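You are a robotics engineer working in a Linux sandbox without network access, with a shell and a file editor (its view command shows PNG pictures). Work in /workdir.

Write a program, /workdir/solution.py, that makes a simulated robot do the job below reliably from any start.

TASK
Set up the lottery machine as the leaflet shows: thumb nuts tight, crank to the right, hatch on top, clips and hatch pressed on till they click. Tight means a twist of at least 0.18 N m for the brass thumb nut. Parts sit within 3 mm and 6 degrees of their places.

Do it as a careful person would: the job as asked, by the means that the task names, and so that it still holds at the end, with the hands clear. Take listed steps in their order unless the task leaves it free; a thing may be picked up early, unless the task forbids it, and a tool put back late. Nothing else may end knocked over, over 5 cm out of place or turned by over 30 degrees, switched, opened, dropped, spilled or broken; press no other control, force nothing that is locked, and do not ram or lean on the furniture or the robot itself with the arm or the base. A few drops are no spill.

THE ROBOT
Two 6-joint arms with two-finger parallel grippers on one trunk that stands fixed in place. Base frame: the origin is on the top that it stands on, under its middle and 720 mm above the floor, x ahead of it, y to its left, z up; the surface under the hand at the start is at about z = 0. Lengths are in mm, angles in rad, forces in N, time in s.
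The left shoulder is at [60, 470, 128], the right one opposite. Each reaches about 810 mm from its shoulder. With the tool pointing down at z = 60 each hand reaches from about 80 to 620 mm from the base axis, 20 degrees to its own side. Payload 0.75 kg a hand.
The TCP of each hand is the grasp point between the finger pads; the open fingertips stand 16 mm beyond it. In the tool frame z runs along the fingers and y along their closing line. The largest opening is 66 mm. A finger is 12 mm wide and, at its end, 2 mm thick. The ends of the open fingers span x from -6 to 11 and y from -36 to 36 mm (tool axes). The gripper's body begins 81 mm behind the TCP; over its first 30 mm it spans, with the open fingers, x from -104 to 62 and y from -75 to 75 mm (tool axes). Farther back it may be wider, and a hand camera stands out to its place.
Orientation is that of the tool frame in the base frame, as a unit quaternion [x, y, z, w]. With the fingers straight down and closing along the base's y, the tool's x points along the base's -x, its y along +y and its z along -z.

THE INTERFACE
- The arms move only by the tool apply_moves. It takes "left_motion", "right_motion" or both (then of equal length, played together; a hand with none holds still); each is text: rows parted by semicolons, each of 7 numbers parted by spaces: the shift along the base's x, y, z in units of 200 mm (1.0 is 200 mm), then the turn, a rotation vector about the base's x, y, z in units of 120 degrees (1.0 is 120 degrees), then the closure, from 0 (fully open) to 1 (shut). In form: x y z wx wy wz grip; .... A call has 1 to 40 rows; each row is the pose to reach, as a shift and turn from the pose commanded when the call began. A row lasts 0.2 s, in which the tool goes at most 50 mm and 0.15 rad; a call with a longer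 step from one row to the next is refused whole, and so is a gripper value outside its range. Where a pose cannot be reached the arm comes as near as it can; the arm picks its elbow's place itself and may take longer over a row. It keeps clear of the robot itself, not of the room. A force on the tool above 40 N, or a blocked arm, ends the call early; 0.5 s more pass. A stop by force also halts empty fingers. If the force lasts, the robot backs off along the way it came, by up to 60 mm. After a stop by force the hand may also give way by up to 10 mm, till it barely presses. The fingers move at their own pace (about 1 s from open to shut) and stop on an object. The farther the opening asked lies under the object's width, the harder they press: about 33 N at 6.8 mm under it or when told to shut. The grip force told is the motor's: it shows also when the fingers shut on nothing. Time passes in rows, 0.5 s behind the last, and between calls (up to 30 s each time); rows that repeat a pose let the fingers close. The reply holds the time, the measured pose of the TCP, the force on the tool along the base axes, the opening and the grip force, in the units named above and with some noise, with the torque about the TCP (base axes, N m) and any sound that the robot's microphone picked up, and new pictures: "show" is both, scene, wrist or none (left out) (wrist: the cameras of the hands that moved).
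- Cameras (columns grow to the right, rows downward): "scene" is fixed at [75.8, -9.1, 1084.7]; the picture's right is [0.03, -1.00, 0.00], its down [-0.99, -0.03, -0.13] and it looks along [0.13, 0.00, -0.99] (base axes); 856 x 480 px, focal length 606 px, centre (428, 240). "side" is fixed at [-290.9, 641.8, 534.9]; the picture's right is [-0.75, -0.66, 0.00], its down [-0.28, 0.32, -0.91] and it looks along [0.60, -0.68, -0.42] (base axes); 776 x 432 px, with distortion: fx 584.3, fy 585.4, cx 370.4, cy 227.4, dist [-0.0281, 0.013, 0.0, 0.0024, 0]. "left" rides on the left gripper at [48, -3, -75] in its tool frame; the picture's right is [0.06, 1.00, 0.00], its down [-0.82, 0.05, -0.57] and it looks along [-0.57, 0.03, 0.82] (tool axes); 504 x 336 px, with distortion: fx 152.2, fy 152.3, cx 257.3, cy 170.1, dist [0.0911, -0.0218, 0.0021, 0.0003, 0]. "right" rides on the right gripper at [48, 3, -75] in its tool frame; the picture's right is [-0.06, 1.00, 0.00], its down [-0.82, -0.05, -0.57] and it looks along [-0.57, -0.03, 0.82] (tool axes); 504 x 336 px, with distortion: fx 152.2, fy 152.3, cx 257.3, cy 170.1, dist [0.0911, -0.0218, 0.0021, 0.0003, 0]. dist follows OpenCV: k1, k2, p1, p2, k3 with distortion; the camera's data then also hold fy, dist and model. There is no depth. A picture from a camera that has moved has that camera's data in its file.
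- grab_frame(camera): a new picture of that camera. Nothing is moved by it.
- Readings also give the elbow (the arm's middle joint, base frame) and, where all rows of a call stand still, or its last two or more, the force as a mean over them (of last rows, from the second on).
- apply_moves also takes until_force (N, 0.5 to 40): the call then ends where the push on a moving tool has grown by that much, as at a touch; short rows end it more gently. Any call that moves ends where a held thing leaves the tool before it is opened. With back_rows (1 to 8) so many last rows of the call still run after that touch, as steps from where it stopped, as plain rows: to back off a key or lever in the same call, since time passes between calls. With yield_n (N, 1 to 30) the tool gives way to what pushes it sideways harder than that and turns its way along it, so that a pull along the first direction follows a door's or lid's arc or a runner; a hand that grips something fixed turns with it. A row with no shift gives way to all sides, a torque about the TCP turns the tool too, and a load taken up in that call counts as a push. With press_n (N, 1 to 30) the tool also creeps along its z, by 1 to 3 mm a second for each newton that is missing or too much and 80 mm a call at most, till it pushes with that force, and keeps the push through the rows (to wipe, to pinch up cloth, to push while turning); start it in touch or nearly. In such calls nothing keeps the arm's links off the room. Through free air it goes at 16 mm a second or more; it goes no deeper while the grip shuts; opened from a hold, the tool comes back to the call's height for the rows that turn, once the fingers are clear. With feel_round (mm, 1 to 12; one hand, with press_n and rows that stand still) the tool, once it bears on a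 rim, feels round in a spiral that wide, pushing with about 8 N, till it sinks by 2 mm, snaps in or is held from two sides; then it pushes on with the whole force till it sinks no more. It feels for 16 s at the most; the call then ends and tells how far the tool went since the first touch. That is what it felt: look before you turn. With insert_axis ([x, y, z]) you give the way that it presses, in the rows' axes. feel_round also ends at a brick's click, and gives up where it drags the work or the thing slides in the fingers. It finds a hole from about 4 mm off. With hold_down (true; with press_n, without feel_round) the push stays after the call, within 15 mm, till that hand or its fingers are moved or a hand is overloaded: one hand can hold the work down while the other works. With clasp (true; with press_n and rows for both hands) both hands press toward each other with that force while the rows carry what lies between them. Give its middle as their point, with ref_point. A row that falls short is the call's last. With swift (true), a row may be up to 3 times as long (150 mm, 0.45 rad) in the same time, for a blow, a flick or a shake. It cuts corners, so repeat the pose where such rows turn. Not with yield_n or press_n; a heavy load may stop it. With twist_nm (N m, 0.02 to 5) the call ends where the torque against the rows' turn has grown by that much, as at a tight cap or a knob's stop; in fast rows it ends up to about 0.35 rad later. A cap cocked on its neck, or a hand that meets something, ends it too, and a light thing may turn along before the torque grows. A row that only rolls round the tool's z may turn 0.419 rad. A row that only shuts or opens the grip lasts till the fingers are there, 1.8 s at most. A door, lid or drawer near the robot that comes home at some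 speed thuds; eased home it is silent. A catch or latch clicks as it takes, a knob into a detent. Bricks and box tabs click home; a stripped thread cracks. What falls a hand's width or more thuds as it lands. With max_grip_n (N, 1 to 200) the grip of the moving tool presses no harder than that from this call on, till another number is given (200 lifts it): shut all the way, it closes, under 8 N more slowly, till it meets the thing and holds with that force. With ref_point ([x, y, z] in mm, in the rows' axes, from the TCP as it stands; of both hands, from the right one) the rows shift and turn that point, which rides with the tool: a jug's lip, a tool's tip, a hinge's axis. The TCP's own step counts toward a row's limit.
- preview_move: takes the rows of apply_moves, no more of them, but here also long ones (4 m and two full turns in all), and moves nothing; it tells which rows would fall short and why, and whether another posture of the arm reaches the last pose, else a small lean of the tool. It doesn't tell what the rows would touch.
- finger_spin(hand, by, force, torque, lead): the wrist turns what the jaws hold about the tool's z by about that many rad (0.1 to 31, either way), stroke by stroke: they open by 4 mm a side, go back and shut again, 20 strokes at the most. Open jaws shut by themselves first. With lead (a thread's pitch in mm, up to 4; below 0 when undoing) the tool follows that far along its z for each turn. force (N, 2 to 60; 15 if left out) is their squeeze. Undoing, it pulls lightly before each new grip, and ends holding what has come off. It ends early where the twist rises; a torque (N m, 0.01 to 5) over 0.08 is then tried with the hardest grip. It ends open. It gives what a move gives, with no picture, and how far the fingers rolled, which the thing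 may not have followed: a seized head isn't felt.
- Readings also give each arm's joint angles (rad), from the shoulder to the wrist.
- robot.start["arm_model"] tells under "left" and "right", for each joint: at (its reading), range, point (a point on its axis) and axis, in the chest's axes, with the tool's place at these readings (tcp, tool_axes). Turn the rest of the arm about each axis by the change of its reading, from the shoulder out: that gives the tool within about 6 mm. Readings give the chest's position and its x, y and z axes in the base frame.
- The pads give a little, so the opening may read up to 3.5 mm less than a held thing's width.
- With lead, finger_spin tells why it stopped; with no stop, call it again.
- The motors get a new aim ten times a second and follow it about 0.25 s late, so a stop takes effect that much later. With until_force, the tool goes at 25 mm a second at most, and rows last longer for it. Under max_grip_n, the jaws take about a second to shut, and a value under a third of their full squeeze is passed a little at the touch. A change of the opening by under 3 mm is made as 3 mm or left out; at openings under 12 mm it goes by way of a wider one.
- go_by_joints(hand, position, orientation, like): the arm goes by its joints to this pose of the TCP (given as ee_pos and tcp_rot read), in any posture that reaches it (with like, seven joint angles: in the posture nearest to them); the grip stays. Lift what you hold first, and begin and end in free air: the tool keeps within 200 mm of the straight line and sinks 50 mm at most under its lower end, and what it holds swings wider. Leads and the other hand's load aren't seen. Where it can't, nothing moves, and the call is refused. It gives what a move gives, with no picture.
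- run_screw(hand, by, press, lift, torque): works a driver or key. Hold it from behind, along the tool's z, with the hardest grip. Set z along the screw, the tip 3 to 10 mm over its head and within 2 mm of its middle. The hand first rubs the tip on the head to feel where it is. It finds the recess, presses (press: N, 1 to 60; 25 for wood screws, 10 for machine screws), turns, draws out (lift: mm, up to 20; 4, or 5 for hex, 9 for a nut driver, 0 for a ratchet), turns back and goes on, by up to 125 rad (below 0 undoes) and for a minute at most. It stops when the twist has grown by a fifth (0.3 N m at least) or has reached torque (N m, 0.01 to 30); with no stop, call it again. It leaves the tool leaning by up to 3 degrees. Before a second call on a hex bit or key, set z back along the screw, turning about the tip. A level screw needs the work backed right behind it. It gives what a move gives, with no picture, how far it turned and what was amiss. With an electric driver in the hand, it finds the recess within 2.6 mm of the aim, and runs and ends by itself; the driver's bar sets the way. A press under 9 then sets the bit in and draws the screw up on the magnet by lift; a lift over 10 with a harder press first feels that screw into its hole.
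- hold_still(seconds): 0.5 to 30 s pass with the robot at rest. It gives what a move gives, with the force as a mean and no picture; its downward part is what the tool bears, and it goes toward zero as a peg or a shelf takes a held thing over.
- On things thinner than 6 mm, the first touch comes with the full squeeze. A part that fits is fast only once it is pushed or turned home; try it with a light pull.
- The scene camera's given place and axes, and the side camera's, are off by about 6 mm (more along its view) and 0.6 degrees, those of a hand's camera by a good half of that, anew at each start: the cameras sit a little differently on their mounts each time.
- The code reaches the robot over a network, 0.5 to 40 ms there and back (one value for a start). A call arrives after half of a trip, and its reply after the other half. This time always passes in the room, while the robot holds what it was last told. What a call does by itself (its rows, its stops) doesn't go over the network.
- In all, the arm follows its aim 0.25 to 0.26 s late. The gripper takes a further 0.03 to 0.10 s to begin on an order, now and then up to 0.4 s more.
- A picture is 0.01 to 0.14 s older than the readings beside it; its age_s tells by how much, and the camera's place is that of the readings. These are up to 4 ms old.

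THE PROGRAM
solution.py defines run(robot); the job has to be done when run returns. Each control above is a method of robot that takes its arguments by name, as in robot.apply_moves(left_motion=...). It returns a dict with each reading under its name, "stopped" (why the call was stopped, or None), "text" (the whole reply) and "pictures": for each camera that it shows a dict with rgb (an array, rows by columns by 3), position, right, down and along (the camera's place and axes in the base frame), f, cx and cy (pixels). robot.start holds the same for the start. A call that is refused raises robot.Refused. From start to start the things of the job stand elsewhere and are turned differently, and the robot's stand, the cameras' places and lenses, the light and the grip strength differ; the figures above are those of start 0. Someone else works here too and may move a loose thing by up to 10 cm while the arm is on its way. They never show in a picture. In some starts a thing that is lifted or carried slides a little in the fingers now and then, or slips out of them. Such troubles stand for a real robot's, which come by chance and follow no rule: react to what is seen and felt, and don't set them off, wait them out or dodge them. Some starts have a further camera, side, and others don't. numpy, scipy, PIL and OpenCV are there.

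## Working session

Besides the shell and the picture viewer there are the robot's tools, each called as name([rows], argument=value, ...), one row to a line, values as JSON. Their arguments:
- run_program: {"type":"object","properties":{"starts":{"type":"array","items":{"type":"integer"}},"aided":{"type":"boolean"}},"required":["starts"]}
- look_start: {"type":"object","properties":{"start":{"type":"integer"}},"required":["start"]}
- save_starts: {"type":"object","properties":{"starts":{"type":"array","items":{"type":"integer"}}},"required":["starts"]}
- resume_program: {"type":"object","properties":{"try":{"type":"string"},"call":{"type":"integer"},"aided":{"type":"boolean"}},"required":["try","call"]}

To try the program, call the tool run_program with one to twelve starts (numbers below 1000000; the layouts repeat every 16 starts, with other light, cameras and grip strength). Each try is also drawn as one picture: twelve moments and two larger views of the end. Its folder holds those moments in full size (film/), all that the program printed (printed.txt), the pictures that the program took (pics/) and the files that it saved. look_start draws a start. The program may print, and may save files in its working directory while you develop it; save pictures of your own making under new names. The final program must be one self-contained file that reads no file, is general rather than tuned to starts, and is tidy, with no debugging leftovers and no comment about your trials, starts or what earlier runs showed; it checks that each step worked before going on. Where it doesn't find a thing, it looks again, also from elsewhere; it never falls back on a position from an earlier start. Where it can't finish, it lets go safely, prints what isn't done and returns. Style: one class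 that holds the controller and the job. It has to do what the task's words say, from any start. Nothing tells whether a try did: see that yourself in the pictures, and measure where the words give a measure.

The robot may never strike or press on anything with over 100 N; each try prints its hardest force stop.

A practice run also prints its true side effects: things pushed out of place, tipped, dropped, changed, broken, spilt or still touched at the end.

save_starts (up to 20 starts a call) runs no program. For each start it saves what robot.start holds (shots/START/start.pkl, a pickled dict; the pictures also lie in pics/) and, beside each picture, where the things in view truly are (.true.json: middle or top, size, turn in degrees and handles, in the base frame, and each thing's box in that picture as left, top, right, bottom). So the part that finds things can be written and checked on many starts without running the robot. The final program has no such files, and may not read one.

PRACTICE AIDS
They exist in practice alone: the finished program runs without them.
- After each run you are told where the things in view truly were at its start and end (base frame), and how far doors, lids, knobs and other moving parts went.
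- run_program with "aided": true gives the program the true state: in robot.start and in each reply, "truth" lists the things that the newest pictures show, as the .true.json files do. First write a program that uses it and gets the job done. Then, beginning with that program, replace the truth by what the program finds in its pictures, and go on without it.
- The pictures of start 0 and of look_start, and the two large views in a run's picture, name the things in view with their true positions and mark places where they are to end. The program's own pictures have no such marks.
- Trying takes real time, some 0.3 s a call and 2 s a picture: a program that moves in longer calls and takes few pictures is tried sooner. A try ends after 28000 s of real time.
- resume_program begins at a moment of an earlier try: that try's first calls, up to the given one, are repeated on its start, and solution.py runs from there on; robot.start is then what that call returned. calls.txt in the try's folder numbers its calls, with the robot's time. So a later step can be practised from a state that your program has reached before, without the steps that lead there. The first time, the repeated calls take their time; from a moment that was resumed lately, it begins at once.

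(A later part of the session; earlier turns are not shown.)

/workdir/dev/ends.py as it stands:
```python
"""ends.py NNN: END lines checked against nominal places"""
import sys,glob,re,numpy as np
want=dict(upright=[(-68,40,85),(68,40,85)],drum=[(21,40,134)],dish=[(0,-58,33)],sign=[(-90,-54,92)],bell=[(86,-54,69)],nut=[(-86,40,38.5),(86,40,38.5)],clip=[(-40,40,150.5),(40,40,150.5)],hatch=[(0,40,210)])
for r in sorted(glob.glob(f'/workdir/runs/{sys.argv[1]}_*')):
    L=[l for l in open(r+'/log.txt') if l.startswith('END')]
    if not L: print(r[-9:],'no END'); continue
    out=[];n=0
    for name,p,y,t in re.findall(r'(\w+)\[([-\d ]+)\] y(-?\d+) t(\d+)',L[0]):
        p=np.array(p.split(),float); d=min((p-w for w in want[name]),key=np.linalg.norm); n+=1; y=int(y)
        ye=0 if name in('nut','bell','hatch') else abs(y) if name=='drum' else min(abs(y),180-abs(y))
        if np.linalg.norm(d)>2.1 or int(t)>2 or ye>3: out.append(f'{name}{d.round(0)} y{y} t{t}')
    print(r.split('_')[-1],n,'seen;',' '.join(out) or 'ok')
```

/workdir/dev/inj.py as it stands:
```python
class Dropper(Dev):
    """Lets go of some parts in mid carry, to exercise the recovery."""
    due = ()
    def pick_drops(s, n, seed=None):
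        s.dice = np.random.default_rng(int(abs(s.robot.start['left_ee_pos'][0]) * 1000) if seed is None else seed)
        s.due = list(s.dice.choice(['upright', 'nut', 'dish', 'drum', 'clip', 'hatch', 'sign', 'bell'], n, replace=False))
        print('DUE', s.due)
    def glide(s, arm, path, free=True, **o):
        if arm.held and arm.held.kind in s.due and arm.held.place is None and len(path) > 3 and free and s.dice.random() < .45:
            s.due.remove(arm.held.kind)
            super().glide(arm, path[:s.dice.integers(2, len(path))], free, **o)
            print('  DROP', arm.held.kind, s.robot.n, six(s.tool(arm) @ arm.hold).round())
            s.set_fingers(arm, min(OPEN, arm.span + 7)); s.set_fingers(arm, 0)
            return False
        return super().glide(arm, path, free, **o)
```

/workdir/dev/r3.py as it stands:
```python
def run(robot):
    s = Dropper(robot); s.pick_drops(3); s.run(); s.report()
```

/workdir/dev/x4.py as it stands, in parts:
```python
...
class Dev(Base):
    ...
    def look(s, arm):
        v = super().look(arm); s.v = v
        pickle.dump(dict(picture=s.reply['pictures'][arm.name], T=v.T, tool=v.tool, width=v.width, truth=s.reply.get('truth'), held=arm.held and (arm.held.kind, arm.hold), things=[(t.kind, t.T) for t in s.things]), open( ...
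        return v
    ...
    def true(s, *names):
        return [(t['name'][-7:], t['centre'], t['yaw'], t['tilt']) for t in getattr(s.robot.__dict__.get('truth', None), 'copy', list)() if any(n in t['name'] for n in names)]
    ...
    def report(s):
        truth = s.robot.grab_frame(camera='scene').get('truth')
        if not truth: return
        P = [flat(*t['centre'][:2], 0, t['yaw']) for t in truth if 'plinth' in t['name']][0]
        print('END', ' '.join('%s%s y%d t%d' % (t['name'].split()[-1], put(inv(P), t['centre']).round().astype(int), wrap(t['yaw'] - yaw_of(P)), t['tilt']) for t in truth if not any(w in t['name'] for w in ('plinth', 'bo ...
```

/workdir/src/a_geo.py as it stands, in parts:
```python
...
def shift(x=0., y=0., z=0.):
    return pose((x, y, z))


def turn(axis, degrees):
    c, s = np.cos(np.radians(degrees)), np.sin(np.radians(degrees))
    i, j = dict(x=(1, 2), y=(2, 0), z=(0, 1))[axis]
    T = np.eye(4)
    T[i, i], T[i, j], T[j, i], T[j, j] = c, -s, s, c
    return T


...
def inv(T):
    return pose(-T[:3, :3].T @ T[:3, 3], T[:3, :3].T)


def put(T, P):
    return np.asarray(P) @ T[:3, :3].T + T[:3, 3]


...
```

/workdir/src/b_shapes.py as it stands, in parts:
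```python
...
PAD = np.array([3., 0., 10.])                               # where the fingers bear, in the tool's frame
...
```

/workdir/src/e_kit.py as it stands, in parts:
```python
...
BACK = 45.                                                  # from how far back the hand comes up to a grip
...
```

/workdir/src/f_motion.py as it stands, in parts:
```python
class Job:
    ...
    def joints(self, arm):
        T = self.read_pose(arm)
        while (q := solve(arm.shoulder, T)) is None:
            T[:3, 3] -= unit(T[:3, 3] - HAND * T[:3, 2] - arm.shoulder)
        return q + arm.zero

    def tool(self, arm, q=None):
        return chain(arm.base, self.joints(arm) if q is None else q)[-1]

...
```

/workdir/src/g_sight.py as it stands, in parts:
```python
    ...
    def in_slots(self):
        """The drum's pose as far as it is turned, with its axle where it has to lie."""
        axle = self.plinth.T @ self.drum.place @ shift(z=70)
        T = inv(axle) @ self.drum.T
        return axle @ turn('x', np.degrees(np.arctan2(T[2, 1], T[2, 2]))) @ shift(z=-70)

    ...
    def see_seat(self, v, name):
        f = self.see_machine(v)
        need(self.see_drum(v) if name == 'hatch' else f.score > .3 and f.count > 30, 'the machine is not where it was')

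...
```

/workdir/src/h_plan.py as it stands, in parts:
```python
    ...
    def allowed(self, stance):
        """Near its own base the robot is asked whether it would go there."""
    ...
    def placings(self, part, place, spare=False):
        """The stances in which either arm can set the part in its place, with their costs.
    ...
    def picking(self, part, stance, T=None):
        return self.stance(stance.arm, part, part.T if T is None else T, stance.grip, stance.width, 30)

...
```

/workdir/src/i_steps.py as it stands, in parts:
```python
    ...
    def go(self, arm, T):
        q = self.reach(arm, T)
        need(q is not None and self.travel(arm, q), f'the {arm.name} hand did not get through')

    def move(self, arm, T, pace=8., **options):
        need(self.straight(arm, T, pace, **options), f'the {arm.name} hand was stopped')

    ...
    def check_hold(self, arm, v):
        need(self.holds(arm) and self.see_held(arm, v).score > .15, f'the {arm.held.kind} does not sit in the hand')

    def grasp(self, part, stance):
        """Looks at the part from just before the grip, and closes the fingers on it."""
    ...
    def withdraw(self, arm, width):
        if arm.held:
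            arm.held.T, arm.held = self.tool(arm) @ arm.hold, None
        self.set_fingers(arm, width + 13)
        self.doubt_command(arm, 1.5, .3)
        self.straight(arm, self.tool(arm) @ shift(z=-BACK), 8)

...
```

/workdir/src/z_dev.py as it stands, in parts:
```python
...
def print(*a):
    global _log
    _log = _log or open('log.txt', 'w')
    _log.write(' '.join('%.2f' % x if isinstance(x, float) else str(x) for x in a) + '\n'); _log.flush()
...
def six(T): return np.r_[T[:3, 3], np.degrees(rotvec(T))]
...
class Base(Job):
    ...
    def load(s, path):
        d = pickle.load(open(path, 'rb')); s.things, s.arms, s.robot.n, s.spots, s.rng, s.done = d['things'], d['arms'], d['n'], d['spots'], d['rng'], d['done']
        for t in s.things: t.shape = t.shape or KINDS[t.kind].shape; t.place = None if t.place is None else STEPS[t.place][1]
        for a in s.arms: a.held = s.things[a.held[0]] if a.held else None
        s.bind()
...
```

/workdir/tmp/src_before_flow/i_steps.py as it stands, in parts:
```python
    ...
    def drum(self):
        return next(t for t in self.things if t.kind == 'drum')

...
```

```bash
cd /workdir; cut -c1-200 runs/039_start80/log.txt; ./mk dev/x4.py dev/inj.py dev/r3.py
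```

```text
   see 646 plinth score 0.66 n 207 change [ 0.3 -0.3 -0.1 -0.  -0.1  0. ]
   see 646 drum score 0.63 n 263 change [ 0.5  1.1 -0.2 -0.1  0.1  0.3]
   drum tilt -1.7 [ 0.6  3.4 -0.2] [('ry drum', [331.0, -83.0, 134.0], -93.0, 2)]
   see 648 plinth score 0.70 n 211 change [-0.2 -0.  -0.3 -0.  -0.1 -0.1]
   see 648 drum score 0.63 n 266 change [ 0.5  0.5  0.2 -0.3  0.1  0.2]
   drum tilt -2.0 [0.6 3.2 0.2] [('ry drum', [331.0, -83.0, 134.0], -93.0, 2)]
   see 652 plinth score 0.72 n 129 change [ 0.6  0.3 -0.9 -0.  -0.1  0.1]
   see 660 plinth score 0.67 n 210 change [-0.9  0.5 -0.4  0.  -0.1 -0.1]
   see 660 drum score 0.63 n 264 change [ 0.8  0.9  0.   0.1  0.1 -0. ]
   drum tilt -0.5 [ 0.9  1.6 -0. ] [('ry drum', [331.0, -83.0, 134.0], -93.0, 1)]
END upright[-67  42  84] y-180 t0 upright[68 41 84] y0 t0 drum[ 21  41 134] y0 t1 dish[ -1 -58  33] y0 t0 sign[-89 -53  92] y0 t0 bell[ 86 -55  69] y-71 t0 nut[-85  41  38] y-33 t0 clip[-39  41 150] y
```

run_program(starts=[96,97,98,99,100,101,102,103,104,105,106,110], aided=true)

```text
start 96: the program ran to its end; ended at 1612 s after 327 calls; force stops 0; side effects: none; picture: runs/040_start96/film.png
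truly, at the start (base frame, mm): lottery plinth middle [291.0, -60.0, 23.0], turned -93.0 degrees; drum upright middle [380.0, 138.0, 71.0], turned 90.0 degrees; drum upright middle [380.0, -278.0, 71.0], turned -90.0 degrees; red lottery drum middle [362.0, 299.0, 78.0], turned -90.0 degrees; green ball dish middle [253.0, -286.0, 19.0], turned -85.0 degrees; prize sign middle [385.0, -400.0, 78.0], turned -90.0 degrees; brass hand bell middle [186.0, 322.0, 51.0], turned 81.0 degrees; brass thumb nut middle [245.0, 120.0, 17.0], turned -90.0 degrees; black axle clip middle [245.0, 180.0, 18.0], turned -90.0 degrees; brass thumb nut middle [185.0, -253.0, 17.0], turned -35.0 degrees; black axle clip middle [200.0, -385.0, 18.0], turned -90.0 degrees; gold drum hatch middle [240.0, 250.0, 22.0], turned -90.0 degrees; large lottery parts board middle [320.0, 255.0, 4.0], turned -90.0 degrees; lottery machine leaflet middle [571.0, -92.0, 133.0], turned -94.0 degrees; small lottery parts board middle [295.0, -325.0, 15.0], turned -90.0 degrees
truly, at the end (base frame, mm): lottery plinth middle [291.0, -60.0, 23.0], turned -93.0 degrees; drum upright middle [336.0, 5.0, 85.0], turned 86.0 degrees; drum upright middle [321.0, -223.0, 71.0], turned -90.0 degrees; red lottery drum middle [362.0, 299.0, 78.0], turned -90.0 degrees; green ball dish middle [253.0, -286.0, 19.0], turned -85.0 degrees; prize sign middle [385.0, -400.0, 78.0], turned -90.0 degrees; brass hand bell middle [186.0, 322.0, 51.0], turned 81.0 degrees; brass thumb nut middle [245.0, 120.0, 17.0], turned -90.0 degrees; black axle clip middle [245.0, 180.0, 18.0], turned -90.0 degrees; brass thumb nut middle [185.0, -253.0, 17.0], turned -35.0 degrees; black axle clip middle [200.0, -385.0, 18.0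], turned -90.0 degrees; gold drum hatch middle [240.0, 250.0, 22.0], turned -90.0 degrees; small lottery parts board middle [295.0, -325.0, 15.0], turned -90.0 degrees; large lottery parts board middle [320.0, 255.0, 4.0], turned -90.0 degrees

start 97: the program ran to its end; ended at 1444 s after 904 calls; force stops 0; side effects: none; picture: runs/040_start97/film.png
truly, at the start (base frame, mm): lottery plinth middle [292.0, -68.0, 23.0], turned -88.0 degrees; drum upright middle [380.0, 138.0, 71.0], turned 90.0 degrees; drum upright middle [380.0, -278.0, 71.0], turned -90.0 degrees; red lottery drum middle [362.0, 299.0, 78.0], turned -90.0 degrees; green ball dish middle [275.0, -280.0, 19.0], turned -90.0 degrees; prize sign middle [385.0, -400.0, 78.0], turned -90.0 degrees; brass hand bell middle [211.0, 364.0, 55.0], turned 172.0 degrees; brass thumb nut middle [245.0, 120.0, 17.0], turned -90.0 degrees; black axle clip middle [245.0, 180.0, 18.0], turned -90.0 degrees; brass thumb nut middle [184.0, -260.0, 17.0], turned 9.0 degrees; black axle clip middle [127.0, -306.0, 10.0], turned 36.0 degrees; gold drum hatch middle [240.0, 250.0, 22.0], turned -90.0 degrees; large lottery parts board middle [320.0, 255.0, 4.0], turned -90.0 degrees; lottery machine leaflet middle [567.0, -98.0, 133.0], turned -91.0 degrees; small lottery parts board middle [295.0, -325.0, 15.0], turned -90.0 degrees
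truly, at the end (base frame, mm): lottery plinth middle [293.0, -68.0, 23.0], turned -88.0 degrees; drum upright middle [331.0, 1.0, 84.0], turned 92.0 degrees; drum upright middle [334.0, -134.0, 84.0], turned -88.0 degrees; red lottery drum middle [333.0, -88.0, 134.0], turned -89.0 degrees; green ball dish middle [235.0, -69.0, 33.0], turned -88.0 degrees; prize sign middle [385.0, -400.0, 78.0], turned -90.0 degrees; brass hand bell middle [211.0, 364.0, 55.0], turned 172.0 degrees; brass thumb nut middle [330.0, 19.0, 38.0], turned -113.0 degrees; black axle clip middle [381.0, 122.0, 18.0], turned -20.0 degrees; brass thumb nut middle [335.0, -153.0, 38.0], turned 26.0 degrees; black axle clip middle [127.0, -306.0, 10.0], turned 36.0 degrees; gold drum hatch middle [240.0, 250.0, 22.0], turned -90.0 degrees; small lottery parts board middle [295.0, -325.0, 15.0], turned -90.0 degrees; large lottery parts board middle [320.0, 254.0, 4.0], turned -90.0 degrees

start 98: the program ran to its end; ended at 1413 s after 632 calls; force stops 0; side effects: none; picture: runs/040_start98/film.png
truly, at the start (base frame, mm): lottery plinth middle [289.0, -67.0, 23.0], turned -88.0 degrees; drum upright middle [380.0, 138.0, 71.0], turned 90.0 degrees; drum upright middle [380.0, -278.0, 71.0], turned -90.0 degrees; red lottery drum middle [362.0, 299.0, 78.0], turned -90.0 degrees; green ball dish middle [275.0, -280.0, 19.0], turned -90.0 degrees; prize sign middle [385.0, -400.0, 78.0], turned -90.0 degrees; brass hand bell middle [185.0, 329.0, 51.0], turned -109.0 degrees; brass thumb nut middle [245.0, 120.0, 17.0], turned -90.0 degrees; black axle clip middle [245.0, 180.0, 18.0], turned -90.0 degrees; brass thumb nut middle [205.0, -259.0, 17.0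], turned -123.0 degrees; black axle clip middle [200.0, -385.0, 18.0], turned -90.0 degrees; gold drum hatch middle [240.0, 250.0, 22.0], turned -90.0 degrees; lottery machine leaflet middle [555.0, -100.0, 133.0], turned -90.0 degrees; large lottery parts board middle [320.0, 255.0, 4.0], turned -90.0 degrees; small lottery parts board middle [295.0, -325.0, 15.0], turned -90.0 degrees
truly, at the end (base frame, mm): lottery plinth middle [289.0, -68.0, 23.0], turned -89.0 degrees; drum upright middle [327.0, 1.0, 84.0], turned 91.0 degrees; drum upright middle [330.0, -135.0, 84.0], turned -88.0 degrees; red lottery drum middle [329.0, -87.0, 134.0], turned -88.0 degrees; green ball dish middle [231.0, -69.0, 33.0], turned -88.0 degrees; prize sign middle [233.0, 21.0, 92.0], turned -89.0 degrees; brass hand bell middle [237.0, -156.0, 69.0], turned -5.0 degrees; brass thumb nut middle [327.0, 19.0, 38.0], turned -124.0 degrees; black axle clip middle [327.0, -27.0, 150.0], turned 91.0 degrees; brass thumb nut middle [331.0, -153.0, 38.0], turned -138.0 degrees; black axle clip middle [329.0, -107.0, 150.0], turned 92.0 degrees; gold drum hatch middle [330.0, -66.0, 210.0], turned 101.0 degrees; small lottery parts board middle [295.0, -325.0, 15.0], turned -90.0 degrees; large lottery parts board middle [320.0, 255.0, 4.0], turned -90.0 degrees

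start 99: the program ran to its end; ended at 1573 s after 775 calls; force stops 0; side effects: none; picture: runs/040_start99/film.png
truly, at the start (base frame, mm): lottery plinth middle [267.0, -60.0, 23.0], turned -103.0 degrees; drum upright middle [367.0, 147.0, 71.0], turned 91.0 degrees; drum upright middle [380.0, -278.0, 71.0], turned -90.0 degrees; red lottery drum middle [347.0, 307.0, 78.0], turned -89.0 degrees; green ball dish middle [275.0, -280.0, 19.0], turned -90.0 degrees; prize sign middle [385.0, -400.0, 78.0], turned -90.0 degrees; brass hand bell middle [228.0, 386.0, 55.0], turned 118.0 degrees; brass thumb nut middle [233.0, 127.0, 17.0], turned -89.0 degrees; black axle clip middle [232.0, 187.0, 18.0], turned -89.0 degrees; brass thumb nut middle [180.0, -253.0, 17.0], turned -77.0 degrees; black axle clip middle [200.0, -385.0, 18.0], turned -90.0 degrees; gold drum hatch middle [226.0, 257.0, 22.0], turned -89.0 degrees; large lottery parts board middle [306.0, 263.0, 4.0], turned -89.0 degrees; lottery machine leaflet middle [558.0, -47.0, 133.0], turned -90.0 degrees; small lottery parts board middle [295.0, -325.0, 15.0], turned -90.0 degrees
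truly, at the end (base frame, mm): lottery plinth middle [266.0, -59.0, 23.0], turned -103.0 degrees; drum upright middle [321.0, -3.0, 85.0], turned 77.0 degrees; drum upright middle [290.0, -135.0, 84.0], turned -104.0 degrees; red lottery drum middle [301.0, -89.0, 134.0], turned -103.0 degrees; green ball dish middle [210.0, -46.0, 33.0], turned -103.0 degrees; prize sign middle [234.0, 40.0, 92.0], turned -104.0 degrees; brass hand bell middle [195.0, -132.0, 69.0], turned 74.0 degrees; brass thumb nut middle [325.0, 15.0, 38.0], turned -140.0 degrees; black axle clip middle [315.0, -30.0, 150.0], turned 77.0 degrees; brass thumb nut middle [286.0, -152.0, 38.0], turned -72.0 degrees; black axle clip middle [297.0, -107.0, 150.0], turned 76.0 degrees; gold drum hatch middle [307.0, -69.0, 210.0], turned 113.0 degrees; small lottery parts board middle [295.0, -325.0, 15.0], turned -90.0 degrees; large lottery parts board middle [306.0, 263.0, 4.0], turned -89.0 degrees

start 100: the program ran to its end; ended at 1465 s after 687 calls; force stops 0; side effects: none; picture: runs/040_start100/film.png
truly, at the start (base frame, mm): lottery plinth middle [294.0, -61.0, 23.0], turned -92.0 degrees; drum upright middle [380.0, 138.0, 71.0], turned 90.0 degrees; drum upright middle [380.0, -278.0, 71.0], turned -90.0 degrees; red lottery drum middle [362.0, 299.0, 78.0], turned -90.0 degrees; green ball dish middle [292.0, -286.0, 19.0], turned 93.0 degrees; prize sign middle [385.0, -400.0, 78.0], turned -90.0 degrees; brass hand bell middle [187.0, 335.0, 52.0], turned 136.0 degrees; brass thumb nut middle [245.0, 120.0, 17.0], turned -90.0 degrees; black axle clip middle [245.0, 180.0, 18.0], turned -90.0 degrees; brass thumb nut middle [195.0, -295.0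, 17.0], turned -90.0 degrees; black axle clip middle [200.0, -385.0, 18.0], turned -90.0 degrees; gold drum hatch middle [240.0, 250.0, 22.0], turned -90.0 degrees; lottery machine leaflet middle [555.0, -50.0, 133.0], turned -90.0 degrees; large lottery parts board middle [320.0, 255.0, 4.0], turned -90.0 degrees; small lottery parts board middle [295.0, -325.0, 15.0], turned -90.0 degrees
truly, at the end (base frame, mm): lottery plinth middle [294.0, -61.0, 23.0], turned -92.0 degrees; drum upright middle [337.0, 6.0, 84.0], turned 88.0 degrees; drum upright middle [332.0, -130.0, 84.0], turned -92.0 degrees; red lottery drum middle [334.0, -82.0, 134.0], turned -92.0 degrees; green ball dish middle [236.0, -59.0, 33.0], turned 88.0 degrees; prize sign middle [243.0, 30.0, 92.0], turned 88.0 degrees; brass hand bell middle [236.0, -147.0, 69.0], turned -118.0 degrees; brass thumb nut middle [337.0, 23.0, 38.0], turned -125.0 degrees; black axle clip middle [336.0, -22.0, 150.0], turned 87.0 degrees; brass thumb nut middle [331.0, -149.0, 38.0], turned -81.0 degrees; black axle clip middle [333.0, -102.0, 150.0], turned 88.0 degrees; gold drum hatch middle [336.0, -61.0, 210.0], turned 100.0 degrees; small lottery parts board middle [295.0, -325.0, 15.0], turned -90.0 degrees; large lottery parts board middle [320.0, 255.0, 4.0], turned -90.0 degrees

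start 101: the program ran to its end; ended at 1686 s after 795 calls; force stops 0; side effects: none; picture: runs/040_start101/film.png
truly, at the start (base frame, mm): lottery plinth middle [300.0, -50.0, 23.0], turned -90.0 degrees; drum upright middle [380.0, 138.0, 71.0], turned 90.0 degrees; drum upright middle [380.0, -278.0, 71.0], turned -90.0 degrees; red lottery drum middle [362.0, 299.0, 78.0], turned -90.0 degrees; green ball dish middle [260.0, -228.0, 19.0], turned -169.0 degrees; prize sign middle [385.0, -400.0, 78.0], turned -90.0 degrees; brass hand bell middle [178.0, 335.0, 50.0], turned -51.0 degrees; brass thumb nut middle [245.0, 120.0, 17.0], turned -90.0 degrees; black axle clip middle [245.0, 180.0, 18.0], turned -90.0 degrees; brass thumb nut middle [176.0, -293.0, 17.0], turned 76.0 degrees; black axle clip middle [223.0, -374.0, 18.0], turned -137.0 degrees; gold drum hatch middle [227.0, 256.0, 22.0], turned 54.0 degrees; large lottery parts board middle [320.0, 255.0, 4.0], turned -90.0 degrees; lottery machine leaflet middle [574.0, -55.0, 133.0], turned -93.0 degrees; small lottery parts board middle [295.0, -325.0, 15.0], turned -90.0 degrees
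truly, at the end (base frame, mm): lottery plinth middle [300.0, -50.0, 23.0], turned -90.0 degrees; drum upright middle [340.0, 18.0, 84.0], turned 90.0 degrees; drum upright middle [341.0, -118.0, 84.0], turned -90.0 degrees; red lottery drum middle [340.0, -72.0, 134.0], turned -90.0 degrees; green ball dish middle [242.0, -50.0, 33.0], turned -90.0 degrees; prize sign middle [246.0, 40.0, 92.0], turned -89.0 degrees; brass hand bell middle [246.0, -137.0, 69.0], turned -86.0 degrees; brass thumb nut middle [340.0, 36.0, 38.0], turned -131.0 degrees; black axle clip middle [340.0, -10.0, 150.0], turned -90.0 degrees; brass thumb nut middle [340.0, -136.0, 38.0], turned 97.0 degrees; black axle clip middle [341.0, -90.0, 150.0], turned -89.0 degrees; gold drum hatch middle [340.0, -51.0, 210.0], turned -123.0 degrees; small lottery parts board middle [295.0, -325.0, 15.0], turned -90.0 degrees; large lottery parts board middle [320.0, 255.0, 4.0], turned -90.0 degrees

start 102: the program ran to its end; ended at 1615 s after 832 calls; force stops 0; side effects: none; picture: runs/040_start102/film.png
truly, at the start (base frame, mm): lottery plinth middle [283.0, -159.0, 23.0], turned -95.0 degrees; drum upright middle [380.0, 38.0, 71.0], turned 90.0 degrees; drum upright middle [380.0, -378.0, 71.0], turned -90.0 degrees; red lottery drum middle [362.0, 199.0, 78.0], turned -90.0 degrees; green ball dish middle [277.0, -399.0, 19.0], turned 119.0 degrees; prize sign middle [385.0, -500.0, 78.0], turned -90.0 degrees; brass hand bell middle [147.0, 261.0, 47.0], turned 125.0 degrees; brass thumb nut middle [245.0, 20.0, 17.0], turned -90.0 degrees; black axle clip middle [245.0, 80.0, 18.0], turned -90.0 degrees; brass thumb nut middle [195.0, -395.0, 17.0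], turned -90.0 degrees; black axle clip middle [226.0, -496.0, 18.0], turned 79.0 degrees; gold drum hatch middle [227.0, 130.0, 22.0], turned 91.0 degrees; large lottery parts board middle [320.0, 155.0, 4.0], turned -90.0 degrees; lottery machine leaflet middle [573.0, -235.0, 133.0], turned -90.0 degrees; small lottery parts board middle [295.0, -425.0, 15.0], turned -90.0 degrees
truly, at the end (base frame, mm): lottery plinth middle [283.0, -159.0, 23.0], turned -95.0 degrees; drum upright middle [329.0, -94.0, 84.0], turned 85.0 degrees; drum upright middle [317.0, -230.0, 84.0], turned -95.0 degrees; red lottery drum middle [322.0, -184.0, 134.0], turned -95.0 degrees; green ball dish middle [225.0, -154.0, 33.0], turned 85.0 degrees; prize sign middle [237.0, -65.0, 92.0], turned -94.0 degrees; brass hand bell middle [221.0, -239.0, 69.0], turned 1.0 degrees; brass thumb nut middle [330.0, -77.0, 38.0], turned 95.0 degrees; black axle clip middle [327.0, -122.0, 150.0], turned -95.0 degrees; brass thumb nut middle [316.0, -248.0, 38.0], turned -41.0 degrees; black axle clip middle [320.0, -202.0, 150.0], turned 84.0 degrees; gold drum hatch middle [326.0, -163.0, 210.0], turned -169.0 degrees; small lottery parts board middle [293.0, -435.0, 15.0], turned -85.0 degrees; lottery machine leaflet middle [573.0, -235.0, 133.0], turned -90.0 degrees

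start 103: the program ran to its end; ended at 1375 s after 662 calls; force stops 0; side effects: none; picture: runs/040_start103/film.png
truly, at the start (base frame, mm): lottery plinth middle [271.0, 43.0, 23.0], turned -96.0 degrees; drum upright middle [380.0, 238.0, 71.0], turned 90.0 degrees; drum upright middle [380.0, -178.0, 71.0], turned -90.0 degrees; red lottery drum middle [362.0, 399.0, 78.0], turned -90.0 degrees; green ball dish middle [275.0, -180.0, 19.0], turned -90.0 degrees; prize sign middle [385.0, -300.0, 78.0], turned -90.0 degrees; brass hand bell middle [43.0, 311.0, 47.0], turned -75.0 degrees; brass thumb nut middle [245.0, 220.0, 17.0], turned -90.0 degrees; black axle clip middle [245.0, 280.0, 18.0], turned -90.0 degrees; brass thumb nut middle [195.0, -195.0, 17.0], turned -90.0 degrees; black axle clip middle [124.0, -212.0, 10.0], turned -73.0 degrees; gold drum hatch middle [240.0, 350.0, 22.0], turned -90.0 degrees; large lottery parts board middle [320.0, 355.0, 4.0], turned -90.0 degrees; small lottery parts board middle [295.0, -225.0, 15.0], turned -90.0 degrees
truly, at the end (base frame, mm): lottery plinth middle [271.0, 43.0, 23.0], turned -96.0 degrees; drum upright middle [318.0, 106.0, 84.0], turned 84.0 degrees; drum upright middle [304.0, -29.0, 84.0], turned -96.0 degrees; red lottery drum middle [308.0, 17.0, 134.0], turned -96.0 degrees; green ball dish middle [214.0, 49.0, 33.0], turned -96.0 degrees; prize sign middle [227.0, 137.0, 92.0], turned 84.0 degrees; brass hand bell middle [208.0, -37.0, 69.0], turned 129.0 degrees; brass thumb nut middle [320.0, 124.0, 38.0], turned -131.0 degrees; black axle clip middle [315.0, 78.0, 150.0], turned 84.0 degrees; brass thumb nut middle [302.0, -47.0, 38.0], turned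 -90.0 degrees; black axle clip middle [307.0, -2.0, 150.0], turned 84.0 degrees; gold drum hatch middle [309.0, 38.0, 210.0], turned 24.0 degrees; large lottery parts board middle [320.0, 355.0, 4.0], turned -90.0 degrees

start 104: the program ran to its end; ended at 835 s after 194 calls; force stops 0; side effects: none; picture: runs/040_start104/film.png
truly, at the start (base frame, mm): lottery plinth middle [285.0, -69.0, 23.0], turned -90.0 degrees; drum upright middle [366.0, 147.0, 71.0], turned 89.0 degrees; drum upright middle [380.0, -278.0, 71.0], turned -90.0 degrees; red lottery drum middle [352.0, 308.0, 78.0], turned -91.0 degrees; green ball dish middle [275.0, -280.0, 19.0], turned -90.0 degrees; prize sign middle [385.0, -400.0, 78.0], turned -90.0 degrees; brass hand bell middle [231.0, 386.0, 55.0], turned -36.0 degrees; brass thumb nut middle [231.0, 132.0, 17.0], turned -91.0 degrees; black axle clip middle [232.0, 192.0, 18.0], turned -91.0 degrees; brass thumb nut middle [183.0, -251.0, 17.0], turned -58.0 degrees; black axle clip middle [200.0, -385.0, 18.0], turned -90.0 degrees; gold drum hatch middle [229.0, 262.0, 22.0], turned -91.0 degrees; large lottery parts board middle [309.0, 265.0, 4.0], turned -91.0 degrees; lottery machine leaflet middle [563.0, -76.0, 133.0], turned -89.0 degrees; small lottery parts board middle [295.0, -325.0, 15.0], turned -90.0 degrees
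truly, at the end (base frame, mm): lottery plinth middle [285.0, -69.0, 23.0], turned -90.0 degrees; drum upright middle [214.0, 566.0, 35.0], turned 10.0 degrees; drum upright middle [380.0, -278.0, 71.0], turned -90.0 degrees; red lottery drum middle [352.0, 308.0, 78.0], turned -91.0 degrees; green ball dish middle [275.0, -280.0, 19.0], turned -90.0 degrees; prize sign middle [385.0, -400.0, 78.0], turned -90.0 degrees; brass hand bell middle [231.0, 386.0, 55.0], turned -36.0 degrees; brass thumb nut middle [231.0, 132.0, 17.0], turned -91.0 degrees; black axle clip middle [232.0, 192.0, 18.0], turned -91.0 degrees; brass thumb nut middle [183.0, -251.0, 17.0], turned -58.0 degrees; black axle clip middle [200.0, -385.0, 18.0], turned -90.0 degrees; gold drum hatch middle [229.0, 262.0, 22.0], turned -91.0 degrees; small lottery parts board middle [295.0, -325.0, 15.0], turned -90.0 degrees; large lottery parts board middle [309.0, 265.0, 4.0], turned -91.0 degrees

start 105: the program ran to its end; ended at 1893 s after 845 calls; force stops 0; side effects: none; picture: runs/040_start105/film.png
truly, at the start (base frame, mm): lottery plinth middle [276.0, -66.0, 23.0], turned -86.0 degrees; drum upright middle [380.0, 138.0, 71.0], turned 90.0 degrees; drum upright middle [380.0, -278.0, 71.0], turned -90.0 degrees; red lottery drum middle [362.0, 299.0, 78.0], turned -90.0 degrees; green ball dish middle [275.0, -280.0, 19.0], turned -90.0 degrees; prize sign middle [385.0, -400.0, 78.0], turned -90.0 degrees; brass hand bell middle [220.0, 377.0, 55.0], turned 71.0 degrees; brass thumb nut middle [245.0, 120.0, 17.0], turned -90.0 degrees; black axle clip middle [245.0, 180.0, 18.0], turned -90.0 degrees; brass thumb nut middle [204.0, -303.0, 17.0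], turned -135.0 degrees; black axle clip middle [200.0, -385.0, 18.0], turned -90.0 degrees; gold drum hatch middle [229.0, 225.0, 22.0], turned -8.0 degrees; lottery machine leaflet middle [567.0, -57.0, 133.0], turned -90.0 degrees; large lottery parts board middle [320.0, 255.0, 4.0], turned -90.0 degrees; small lottery parts board middle [295.0, -325.0, 15.0], turned -90.0 degrees
truly, at the end (base frame, mm): lottery plinth middle [275.0, -67.0, 23.0], turned -86.0 degrees; drum upright middle [311.0, 3.0, 85.0], turned 94.0 degrees; drum upright middle [320.0, -132.0, 85.0], turned -86.0 degrees; red lottery drum middle [317.0, -85.0, 134.0], turned -86.0 degrees; green ball dish middle [218.0, -72.0, 33.0], turned -86.0 degrees; prize sign middle [215.0, 19.0, 92.0], turned -86.0 degrees; brass hand bell middle [227.0, -156.0, 69.0], turned 140.0 degrees; brass thumb nut middle [321.0, -150.0, 38.0], turned -127.0 degrees; black axle clip middle [313.0, -25.0, 150.0], turned 94.0 degrees; brass thumb nut middle [309.0, 21.0, 38.0], turned 83.0 degrees; black axle clip middle [318.0, -104.0, 150.0], turned -85.0 degrees; gold drum hatch middle [319.0, -64.0, 210.0], turned 139.0 degrees; small lottery parts board middle [295.0, -325.0, 15.0], turned -90.0 degrees; large lottery parts board middle [320.0, 255.0, 4.0], turned -90.0 degrees

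start 106: the program ran to its end; ended at 1403 s after 723 calls; force stops 0; side effects: none; picture: runs/040_start106/film.png
truly, at the start (base frame, mm): lottery plinth middle [294.0, 4.0, 23.0], turned -91.0 degrees; drum upright middle [380.0, 188.0, 71.0], turned 90.0 degrees; drum upright middle [380.0, -228.0, 71.0], turned -90.0 degrees; red lottery drum middle [362.0, 349.0, 78.0], turned -90.0 degrees; green ball dish middle [257.0, -178.0, 19.0], turned -161.0 degrees; prize sign middle [385.0, -350.0, 78.0], turned -90.0 degrees; brass hand bell middle [186.0, 425.0, 51.0], turned -128.0 degrees; brass thumb nut middle [231.0, 185.0, 17.0], turned -52.0 degrees; black axle clip middle [245.0, 230.0, 18.0], turned -90.0 degrees; brass thumb nut middle [195.0, -245.0, 17.0], turned -90.0 degrees; black axle clip middle [200.0, -335.0, 18.0], turned -90.0 degrees; gold drum hatch middle [240.0, 300.0, 22.0], turned -90.0 degrees; small lottery parts board middle [295.0, -275.0, 15.0], turned -90.0 degrees; large lottery parts board middle [320.0, 305.0, 4.0], turned -90.0 degrees; lottery machine leaflet middle [555.0, 0.0, 133.0], turned -90.0 degrees
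truly, at the end (base frame, mm): lottery plinth middle [294.0, 4.0, 23.0], turned -91.0 degrees; drum upright middle [336.0, 71.0, 84.0], turned 89.0 degrees; drum upright middle [333.0, -65.0, 84.0], turned -91.0 degrees; red lottery drum middle [334.0, -19.0, 134.0], turned -91.0 degrees; green ball dish middle [237.0, 4.0, 33.0], turned 89.0 degrees; prize sign middle [242.0, 95.0, 92.0], turned -91.0 degrees; brass hand bell middle [239.0, -82.0, 69.0], turned 134.0 degrees; brass thumb nut middle [336.0, 89.0, 38.0], turned -81.0 degrees; black axle clip middle [335.0, 43.0, 150.0], turned 89.0 degrees; brass thumb nut middle [333.0, -83.0, 38.0], turned -84.0 degrees; black axle clip middle [333.0, -37.0, 150.0], turned 89.0 degrees; gold drum hatch middle [337.0, 2.0, 210.0], turned 105.0 degrees; large lottery parts board middle [320.0, 305.0, 4.0], turned -90.0 degrees; small lottery parts board middle [295.0, -275.0, 15.0], turned -90.0 degrees

start 110: the program ran to its end; ended at 3392 s after 1669 calls; force stops 0; side effects: none; picture: runs/040_start110/film.png
truly, at the start (base frame, mm): lottery plinth middle [258.0, -105.0, 23.0], turned 179.0 degrees; drum upright middle [380.0, 138.0, 71.0], turned 90.0 degrees; drum upright middle [380.0, -278.0, 71.0], turned -90.0 degrees; red lottery drum middle [362.0, 299.0, 78.0], turned -90.0 degrees; green ball dish middle [275.0, -280.0, 19.0], turned -90.0 degrees; prize sign middle [385.0, -400.0, 78.0], turned -90.0 degrees; brass hand bell middle [236.0, 369.0, 55.0], turned 170.0 degrees; brass thumb nut middle [245.0, 120.0, 17.0], turned -90.0 degrees; black axle clip middle [245.0, 180.0, 18.0], turned -90.0 degrees; brass thumb nut middle [207.0, -298.0, 17.0], turned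 53.0 degrees; black axle clip middle [200.0, -385.0, 18.0], turned -90.0 degrees; gold drum hatch middle [240.0, 250.0, 22.0], turned -90.0 degrees; large lottery parts board middle [320.0, 255.0, 4.0], turned -90.0 degrees; lottery machine leaflet middle [568.0, -57.0, 133.0], turned -92.0 degrees; small lottery parts board middle [295.0, -325.0, 15.0], turned -90.0 degrees
truly, at the end (base frame, mm): lottery plinth middle [258.0, -106.0, 23.0], turned 180.0 degrees; drum upright middle [190.0, -145.0, 84.0], turned 179.0 degrees; drum upright middle [327.0, -147.0, 84.0], turned 0.0 degrees; red lottery drum middle [238.0, -145.0, 134.0], turned 179.0 degrees; green ball dish middle [259.0, -48.0, 33.0], turned 0.0 degrees; prize sign middle [349.0, -53.0, 92.0], turned 180.0 degrees; brass hand bell middle [173.0, -52.0, 69.0], turned 130.0 degrees; brass thumb nut middle [172.0, -145.0, 38.0], turned 49.0 degrees; black axle clip middle [218.0, -145.0, 150.0], turned 178.0 degrees; brass thumb nut middle [344.0, -147.0, 38.0], turned -170.0 degrees; black axle clip middle [299.0, -147.0, 150.0], turned -180.0 degrees; gold drum hatch middle [260.0, -142.0, 210.0], turned 25.0 degrees; small lottery parts board middle [295.0, -325.0, 15.0], turned -90.0 degrees; large lottery parts board middle [320.0, 255.0, 4.0], turned -90.0 degrees
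```

```bash
cd /workdir; sed -i "s/grep -E '^\[a-z\]+: |/grep -E 'DROP|^[a-z]+: |/" dev/sm; dev/sm 040 16 | cut -c1-900; python3 dev/ends.py 040
```

```text
## start100 steps 17 call 686, t=1464.5, cpu=154 felt 1 via 1 
 1 DROP upright 80 [ 387. -282. 28. -0. 0. -90.]| 1 upright: right hand was stopped| 1 DROP dish 375 [225. -96. 260. -8. -16. 87.]| 1 call 376 ['heard: thud']| 1 dish: right hand did not get through| 1 DROP sign 598 [ 394. -406. 33. -0. -0. 89.]| 1 sign: right hand was stopped|
## start101 steps 17 call 794, t=1686.4, cpu=178 felt 0 via 3 
 1 DROP upright 46 [376. 143. 28. 0. 1. 90.]| 1 upright: left hand was stopped| 1 DROP clip 457 [243. 184. 23. 0. -0. 90.]| 1 clip: left hand was stopped| 1 DROP bell 647 [207. 161. 203. -10. 34. -58.]| 1 call 648 ['heard: thud']| 1 bell: left hand did not get through| 1 bell: left hand was stopped|
## start102 steps 17 call 831, t=1614.9, cpu=180 felt 1 via 3 
 1 DROP sign 708 [ 366. -511. 30. 0. -0. -90.]| 1 sign: right hand was stopped| 1 call 713 stopped: stopped in row 6 (right hand): held thing left tool; commanded pose| 1 sign: there is no room to set sign down| 1 DROP bell 765 [148. 229. 17. -0. 0. 90.]| 1 bell: right hand was stopped|
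## start103 steps 17 call 661, t=1375.0, cpu=119 felt 1 via 0 
 1 DROP sign 568 [ 388. -277. 30. -0. -0. 90.]| 1 sign: right hand was stopped|
## start104 steps 2 call 193, t=820.5, cpu=313 felt 0 via 0 
 1 DROP upright 44 [370. 155. 22. 0. 0. 89.]| 1 upright: left hand was stopped| 5 upright: there is no room to set upright down| 1 call 110 stopped: stopped in row 22 (left hand): held thing left tool; commanded pose| 1 call 110 ['heard: thud']| 1 upright: there is no room to set upright down| 2 upright: there is no way to bring upright to its place| 1 Not done: upright, upright, nut, nut, dish, drum, drum, clip, clip, drum, hatch, drum, sign, bell, d|
## start105 steps 17 call 844, t=1892.9, cpu=227 felt 1 via 5 
 1 DROP nut 112 [259. 114. 84. -7. -4. -53.]| 1 nut: left hand did not get through| 1 nut: nut cannot be gripped as planned| 1 nut: nut is seen in another place at each look| 2 nut: nut cannot be gripped as planned| 1 DROP drum 566 [399. 194. 45. 0. -0. -84.]| 1 drum: left hand did not get through| 1 clip: clip is seen in another place at each look|
## start106 steps 17 call 722, t=1403.1, cpu=127 felt 2 via 1 
 1 DROP nut 117 [265. 145. 117. -4. -8. -81.]| 1 call 118 ['heard: thud']| 1 nut: left hand did not get through| 1 DROP bell 641 [ 298. 293. 162. 22. -10. -131.]| 1 call 642 ['heard: thud']| 1 bell: left hand did not get through|
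## start110 steps 17 call 1668, t=3391.8, cpu=473 felt 3 via 3 
 1 DROP upright 45 [ 358. -284. 27. -0. 0. -90.]| 1 upright: right hand was stopped| 1 DROP clip 588 [ 179. -387. 29. -0. 0. -90.]| 2 clip: right hand was stopped| 1 clip: right hand did not get through| 2 drum: drum does not stay upright| 1 bell: left hand did not get through| 2 drum: drum does not stay upright|
## start96 steps 3 call 326, t=1598.8, cpu=634 felt 1 via 1 
 1 DROP upright 80 [ 310. -175. 149. 6. -0. -108.]| 1 upright: right hand did not get through| 2 upright: there is no way to bring upright to its place| 1 upright: upright is not where it was| 5 upright: there is no way to bring upright to its place| 1 Not done: upright, nut, nut, dish, drum, drum, clip, clip, drum, hatch, drum, sign, bell, drum|
## start97 steps 9 call 903, t=1443.6, cpu=184 felt 0 via 6 
 1 DROP nut 104 [242. 111. 21. -0. -0. -60.]| 1 nut: left hand was stopped| 1 DROP clip 475 [337. -23. 177. 2. -1. -89.]| 1 call 476 ['heard: thud']| 1 clip: left hand did not get through| 2 clip: clip cannot be gripped as planned| 1 clip: there is no way to bring clip to its place| 1 clip: clip cannot be gripped as planned| 1 clip: there is no way to bring clip to its place| 1 clip: clip cannot be gripped as planned| 1 clip: there is no way to bring clip to its place| 1 clip: clip cannot be gripped as planned| 1 Not done: clip, clip, drum, hatch, drum, sign, bell, drum|
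## start98 steps 17 call 631, t=1413.0, cpu=158 felt 1 via 1 
 1 DROP drum 354 [378. 120. 38. 0. 0. -61.]| 1 drum: left hand did not get through| 1 DROP hatch 477 [240. 243. 30. 0. 0. -45.]| 1 hatch: left hand was stopped|
## start99 steps 17 call 774, t=1573.4, cpu=166 felt 1 via 1 
 1 DROP drum 436 [337. -2. 175. 2. -1. -98.]| 1 call 437 ['heard: thud']| 1 drum: left hand did not get through| 1 DROP hatch 591 [210. 263. 30. 0. 0. -45.]| 1 hatch: left hand was stopped|
start100 11 seen; bell[ 2. -1.  0.] y-26 t0 hatch[-1.  2.  0.] y-168 t1
start101 11 seen; ok
start102 11 seen; hatch[0. 3. 0.] y-74 t2
start103 11 seen; hatch[ 1. -2.  0.] y120 t1
start104 11 seen; upright[-567. -111.  -50.] y100 t90 upright[141.  55. -14.] y0 t0 drum[-398.   27.  -56.] y-1 t0 dish[211.  48. -14.] y0 t0 sign[421. 154. -14.] y0 t0 bell[-541.    0.  -14.] y54 t0 nut[-115.  -94.  -22.] y-1 t0 clip[-221.  -93. -132.] y-1 t0 nut[  96. -142.  -22.] y32 t0 clip[ 276. -125. -132.] y0 t0 hatch[-331.  -96. -188.] y-1 t0
start105 11 seen; hatch[0. 4. 0.] y-135 t2
start106 11 seen; hatch[1. 3. 0.] y-164 t2
start110 11 seen; drum[-1. -1.  0.] y-1 t3 hatch[-2. -4.  0.] y-155 t3
start96 11 seen; upright[1. 2. 0.] y179 t0 upright[ 93.  -2. -14.] y3 t35 drum[-383.   12.  -56.] y3 t0 dish[228.  32. -14.] y8 t0 sign[425. 166. -14.] y3 t0 bell[-462.  -71.  -18.] y174 t17 nut[-91. -95. -22.] y3 t0 clip[-197.  -98. -132.] y3 t0 nut[ 112. -136.  -22.] y58 t0 clip[ 289. -114. -132.] y3 t0 hatch[-307. -107. -188.] y3 t0
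start97 11 seen; sign[425. 134. -14.] y-2 t0 bell[-521.  -13.  -14.] y-100 t0 clip[-147.   55. -132.] y68 t180 clip[ 192. -214. -140.] y124 t0 hatch[-320.  -82. -188.] y-2 t0
start98 11 seen; ok
start99 11 seen; hatch[1. 2. 0.] y-144 t1
```

```bash
cd /workdir; grep -n 'drum tilt\|^==\|^drum' runs/040_start110/log.txt | sed -E "s/\[\('ry drum', \[[^]]*\], //; s/  +/ /g" | cut -c1-70 | sed -n '8,75p' | paste - - ; for s in 105 102 106; do echo $s; grep 'drum tilt\|^==' runs/040_start$s/log.txt | sed -E "s/\[\('ry drum', \[[^]]*\], //; s/  +/ /g" | cut -c1-60 | tail -9 | paste - - -; done
```

```text
281:== drum done at call 485, t=1008.5, cpu=110	284: drum tilt -4.2 [ 1.2 6.1 -1. ] 179.0, 4)]
287: drum tilt -4.1 [ 1.5 6. -1.1] 179.0, 4)]	291: drum tilt -1.8 [ 0.8 3. -0.8] 179.0, 1)]
294: drum tilt -1.8 [ 0.7 3. -0.8] 179.0, 1)]	298: drum tilt 4.2 [-0.4 -5.4 -1.1] 179.0, 5)]
301: drum tilt 4.3 [-0.4 -5.7 -0.9] 179.0, 5)]	305: drum tilt -4.1 [-0.2 6. -1. ] 179.0, 4)]
308: drum tilt -4.2 [-0.4 6. -1. ] 179.0, 4)]	312: drum tilt 3.5 [-0.8 -4.3 -1. ] 179.0, 4)]
315: drum tilt 3.7 [-0.4 -5.3 -0.8] 179.0, 4)]	319: drum tilt -5.1 [-0.8 7.7 -1.2] 179.0, 4)]
322: drum tilt -4.9 [-0.1 7.3 -1.1] 179.0, 4)]	326: drum tilt 2.5 [-1.1 -2.8 -1. ] 179.0, 3)]
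327:== drum done at call 579, t=1195.2, cpu=129	377:== clip done at call 708, t=1424.8, cpu=183
387:== clip done at call 736, t=1476.5, cpu=192	390: drum tilt 6.2 [-1.2 -8.3 -1.1] 178.0, 8)]
393: drum tilt 6.9 [-1. -9.3 -1.2] 178.0, 8)]	397: drum tilt -4.4 [-0.5 6.2 -0.8] 179.0, 4)]
400: drum tilt -4.3 [-0.4 6.4 -1. ] 179.0, 4)]	404: drum tilt 6.4 [-1.2 -8.3 -1.1] 179.0, 7)]
407: drum tilt 6.9 [-1.6 -8.8 -1.3] 179.0, 7)]	411: drum tilt -4.9 [-0.1 7. -0.9] 179.0, 4)]
414: drum tilt -5.0 [ 0. 7.1 -1. ] 179.0, 4)]	418: drum tilt 3.3 [ 0.1 -4.5 -0.9] 179.0, 4)]
421: drum tilt 3.2 [ 0.1 -4.1 -0.7] 179.0, 4)]	425: drum tilt -3.3 [ 0.6 4.9 -0.8] 179.0, 3)]
428: drum tilt -3.2 [ 0.8 4.5 -0.7] 179.0, 3)]	432: drum tilt 3.8 [-0.2 -4.9 -0.9] 179.0, 4)]
435: drum tilt 3.8 [-0.3 -5.1 -0.8] 179.0, 4)]	439: drum tilt -2.9 [-0.1 4.4 -0.7] 179.0, 2)]
440:== drum done at call 841, t=1687.2, cpu=219	448: drum tilt -3.2 [-0.3 4.1 -0.2] 179.0, 2)]
451: drum tilt -3.2 [-0.3 4.1 -0.3] 179.0, 2)]	457:== hatch done at call 868, t=1745.5, cpu=229
460: drum tilt 11.6 [ -0.7 -15.4 -2.2] 179.0, 12)]	463: drum tilt 12.0 [ -0.7 -15.7 -2.5] 179.0, 12)]
467: drum tilt -3.1 [-0.8 4.7 -0.7] 179.0, 3)]	470: drum tilt -2.9 [-0.9 4.5 -0.7] 179.0, 3)]
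474: drum tilt 5.1 [-0.8 -6.7 -1. ] 179.0, 6)]	477: drum tilt 5.4 [-1. -7.2 -1. ] 179.0, 6)]
481: drum tilt -4.7 [-0.4 7. -0.9] 179.0, 4)]	484: drum tilt -4.2 [-0.1 6.2 -1.1] 179.0, 4)]
488: drum tilt 3.3 [-0.9 -4.4 -0.8] 179.0, 4)]	491: drum tilt 3.7 [-1.2 -5. -0.8] 179.0, 4)]
495: drum tilt -12.0 [-0.7 16.7 -2.4] 179.0, 12)]	498: drum tilt -11.9 [-0.3 16.7 -2.7] 179.0, 12)]
502: drum tilt 4.7 [-0.9 -6.1 -1. ] 179.0, 5)]	505: drum tilt 4.8 [-1.3 -6.3 -0.9] 179.0, 5)]
509: drum tilt -3.8 [-0.2 5.5 -0.8] 179.0, 3)]	512: drum tilt -3.7 [-0.2 5.4 -0.8] 179.0, 3)]
514:drum: the drum does not stay upright	519: drum tilt 2.5 [-0.6 -3. -0.6] 179.0, 4)]
522: drum tilt 2.5 [-0.2 -3.2 -0.6] 179.0, 4)]	526: drum tilt -1.7 [ 0.2 3.4 -0.6] 179.0, 1)]
529: drum tilt -1.7 [ 0.2 3.2 -0.7] 179.0, 1)]	533: drum tilt 5.2 [ 0.1 -6.8 -0.9] 179.0, 6)]
536: drum tilt 5.3 [-0.2 -7.1 -0.7] 179.0, 6)]	540: drum tilt -5.8 [ 0.2 8.4 -1.2] 179.0, 5)]
543: drum tilt -5.1 [ 0.2 7.3 -1.2] 179.0, 5)]	547: drum tilt 6.3 [ 0.4 -8.4 -0.9] 179.0, 6)]
550: drum tilt 5.4 [-0.5 -7.1 -0.8] 179.0, 6)]	554: drum tilt -3.2 [ 0.5 4.9 -0.8] 179.0, 2)]
557: drum tilt -3.4 [ 0.4 5.2 -0.8] 179.0, 2)]	561: drum tilt 5.9 [ 0.7 -7.3 -0.9] 179.0, 7)]
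564: drum tilt 5.8 [-0. -7.6 -1. ] 179.0, 7)]	568: drum tilt -7.1 [ 0.4 10.1 -1.2] 179.0, 6)]
105
 drum tilt 0.2 [-1.1 -1. -0.1] -87.0, 1)]	== drum done at call 771, t=1726.0, cpu=209	== sign done at call 795, t=1774.5, cpu=216
== bell done at call 823, t=1827.5, cpu=220	 drum tilt -10.8 [-1.3 14.3 -1.8] -86.0, 12)]	 drum tilt -10.8 [-1.3 14.2 -1.6] -86.0, 12)]
 drum tilt -1.1 [-0.7 1.4 0. ] -86.0, 2)]	== drum done at call 843, t=1885.0, cpu=226	== hands done at call 844, t=1892.9, cpu=227
102
 drum tilt 1.0 [ 0.3 -2.5 0.3] -95.0, 1)]	== drum done at call 698, t=1330.8, cpu=125	== sign done at call 752, t=1459.2, cpu=165
== bell done at call 813, t=1568.7, cpu=174	 drum tilt 1.9 [ 0.4 -3.8 0.2] -95.0, 2)]	 drum tilt 2.0 [ 0. -3.8 0.1] -95.0, 2)]
 drum tilt -1.6 [-0.3 1.7 0.3] -95.0, 2)]	== drum done at call 830, t=1608.9, cpu=180	== hands done at call 831, t=1614.9, cpu=180
106
 drum tilt -0.8 [ 0.2 1.6 -0.9] -91.0, 1)]	== drum done at call 602, t=1160.8, cpu=100	== sign done at call 628, t=1212.2, cpu=105
== bell done at call 702, t=1349.7, cpu=119	 drum tilt -3.2 [ 0.6 4.9 -1. ] -91.0, 4)]	 drum tilt -3.1 [ 0.3 4.5 -0.8] -91.0, 4)]
 drum tilt -1.2 [ 0.6 2.3 -0.8] -91.0, 2)]	== drum done at call 720, t=1394.1, cpu=127	== hands done at call 722, t=1403.1, cpu=127
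```

```bash
cd /workdir; cat > dev/w1.py <<'EOF'
def run(robot):
    s = Dev(robot); s.load('/workdir/runs/040_start110/state_868.pkl')
    place = s.plinth.T @ s.drum.place
    stances = [t for t in s.placings(s.drum, place) if s.picking(s.drum, t) and s.allowed(t)]
    for t in stances[:12]: print('STANCE', t.arm.name, (put(t.grip, PAD) - (0, 0, 70)).round(), t.grip[:3, 2].round(2), 'cost %.1f' % t.cost)
    stance = stances[0]; arm = stance.arm
    def rel(T): return six(inv(s.plinth.T @ s.drum.place @ shift(z=70)) @ T @ shift(z=70)).round(1)
    for rep in range(2):
      for pre, push, down in ((0, 7, 1), (10, 3, 2), (10, 4.5, 2), (10, 2, 3), (5, 3, 0)):
       for side in (1, -1):
        s.go(arm, stance.tool @ shift(z=-BACK)); s.see_seat(s.look(arm), 'hatch')
        s.grasp(s.drum, stance); arm.hold = inv(s.tool(arm)) @ s.in_slots()
        v = s.look(arm); s.check_hold(arm, v); s.see_seat(v, 'drum')
        axle = s.plinth.T @ s.drum.place @ shift(z=70)
        s.move(arm, axle @ shift(0, 0, -down) @ turn('x', side * (pre - .5)) @ shift(z=-70) @ inv(arm.hold), 4, free=False)
        s.move(arm, axle @ shift(0, side * push, -down) @ turn('x', -side * .5) @ shift(z=-70) @ inv(arm.hold), 3, free=False)
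        a = rel(s.tool(arm) @ arm.hold)
        s.glide(arm, [s.joints(arm)], free=False)
        b = rel(s.tool(arm) @ arm.hold)
        v = s.look(arm); s.check_hold(arm, v); s.see_seat(v, 'drum'); c = rel(s.tool(arm) @ arm.hold)
        s.withdraw(arm, arm.span)
        s.robot.hold_still(seconds=4)
        s.see_seat(s.look(arm), 'hatch')
        print('WEDGE', side, pre, push, down, 'pushed', a[:4], 'relaxed', b[:4], 'seen', c[:4], 'END', rel(s.drum.T)[:4], s.true('red')[0][3])
    s.report()
EOF
./mk dev/x4.py dev/w1.py
```

```text
(no output)
```

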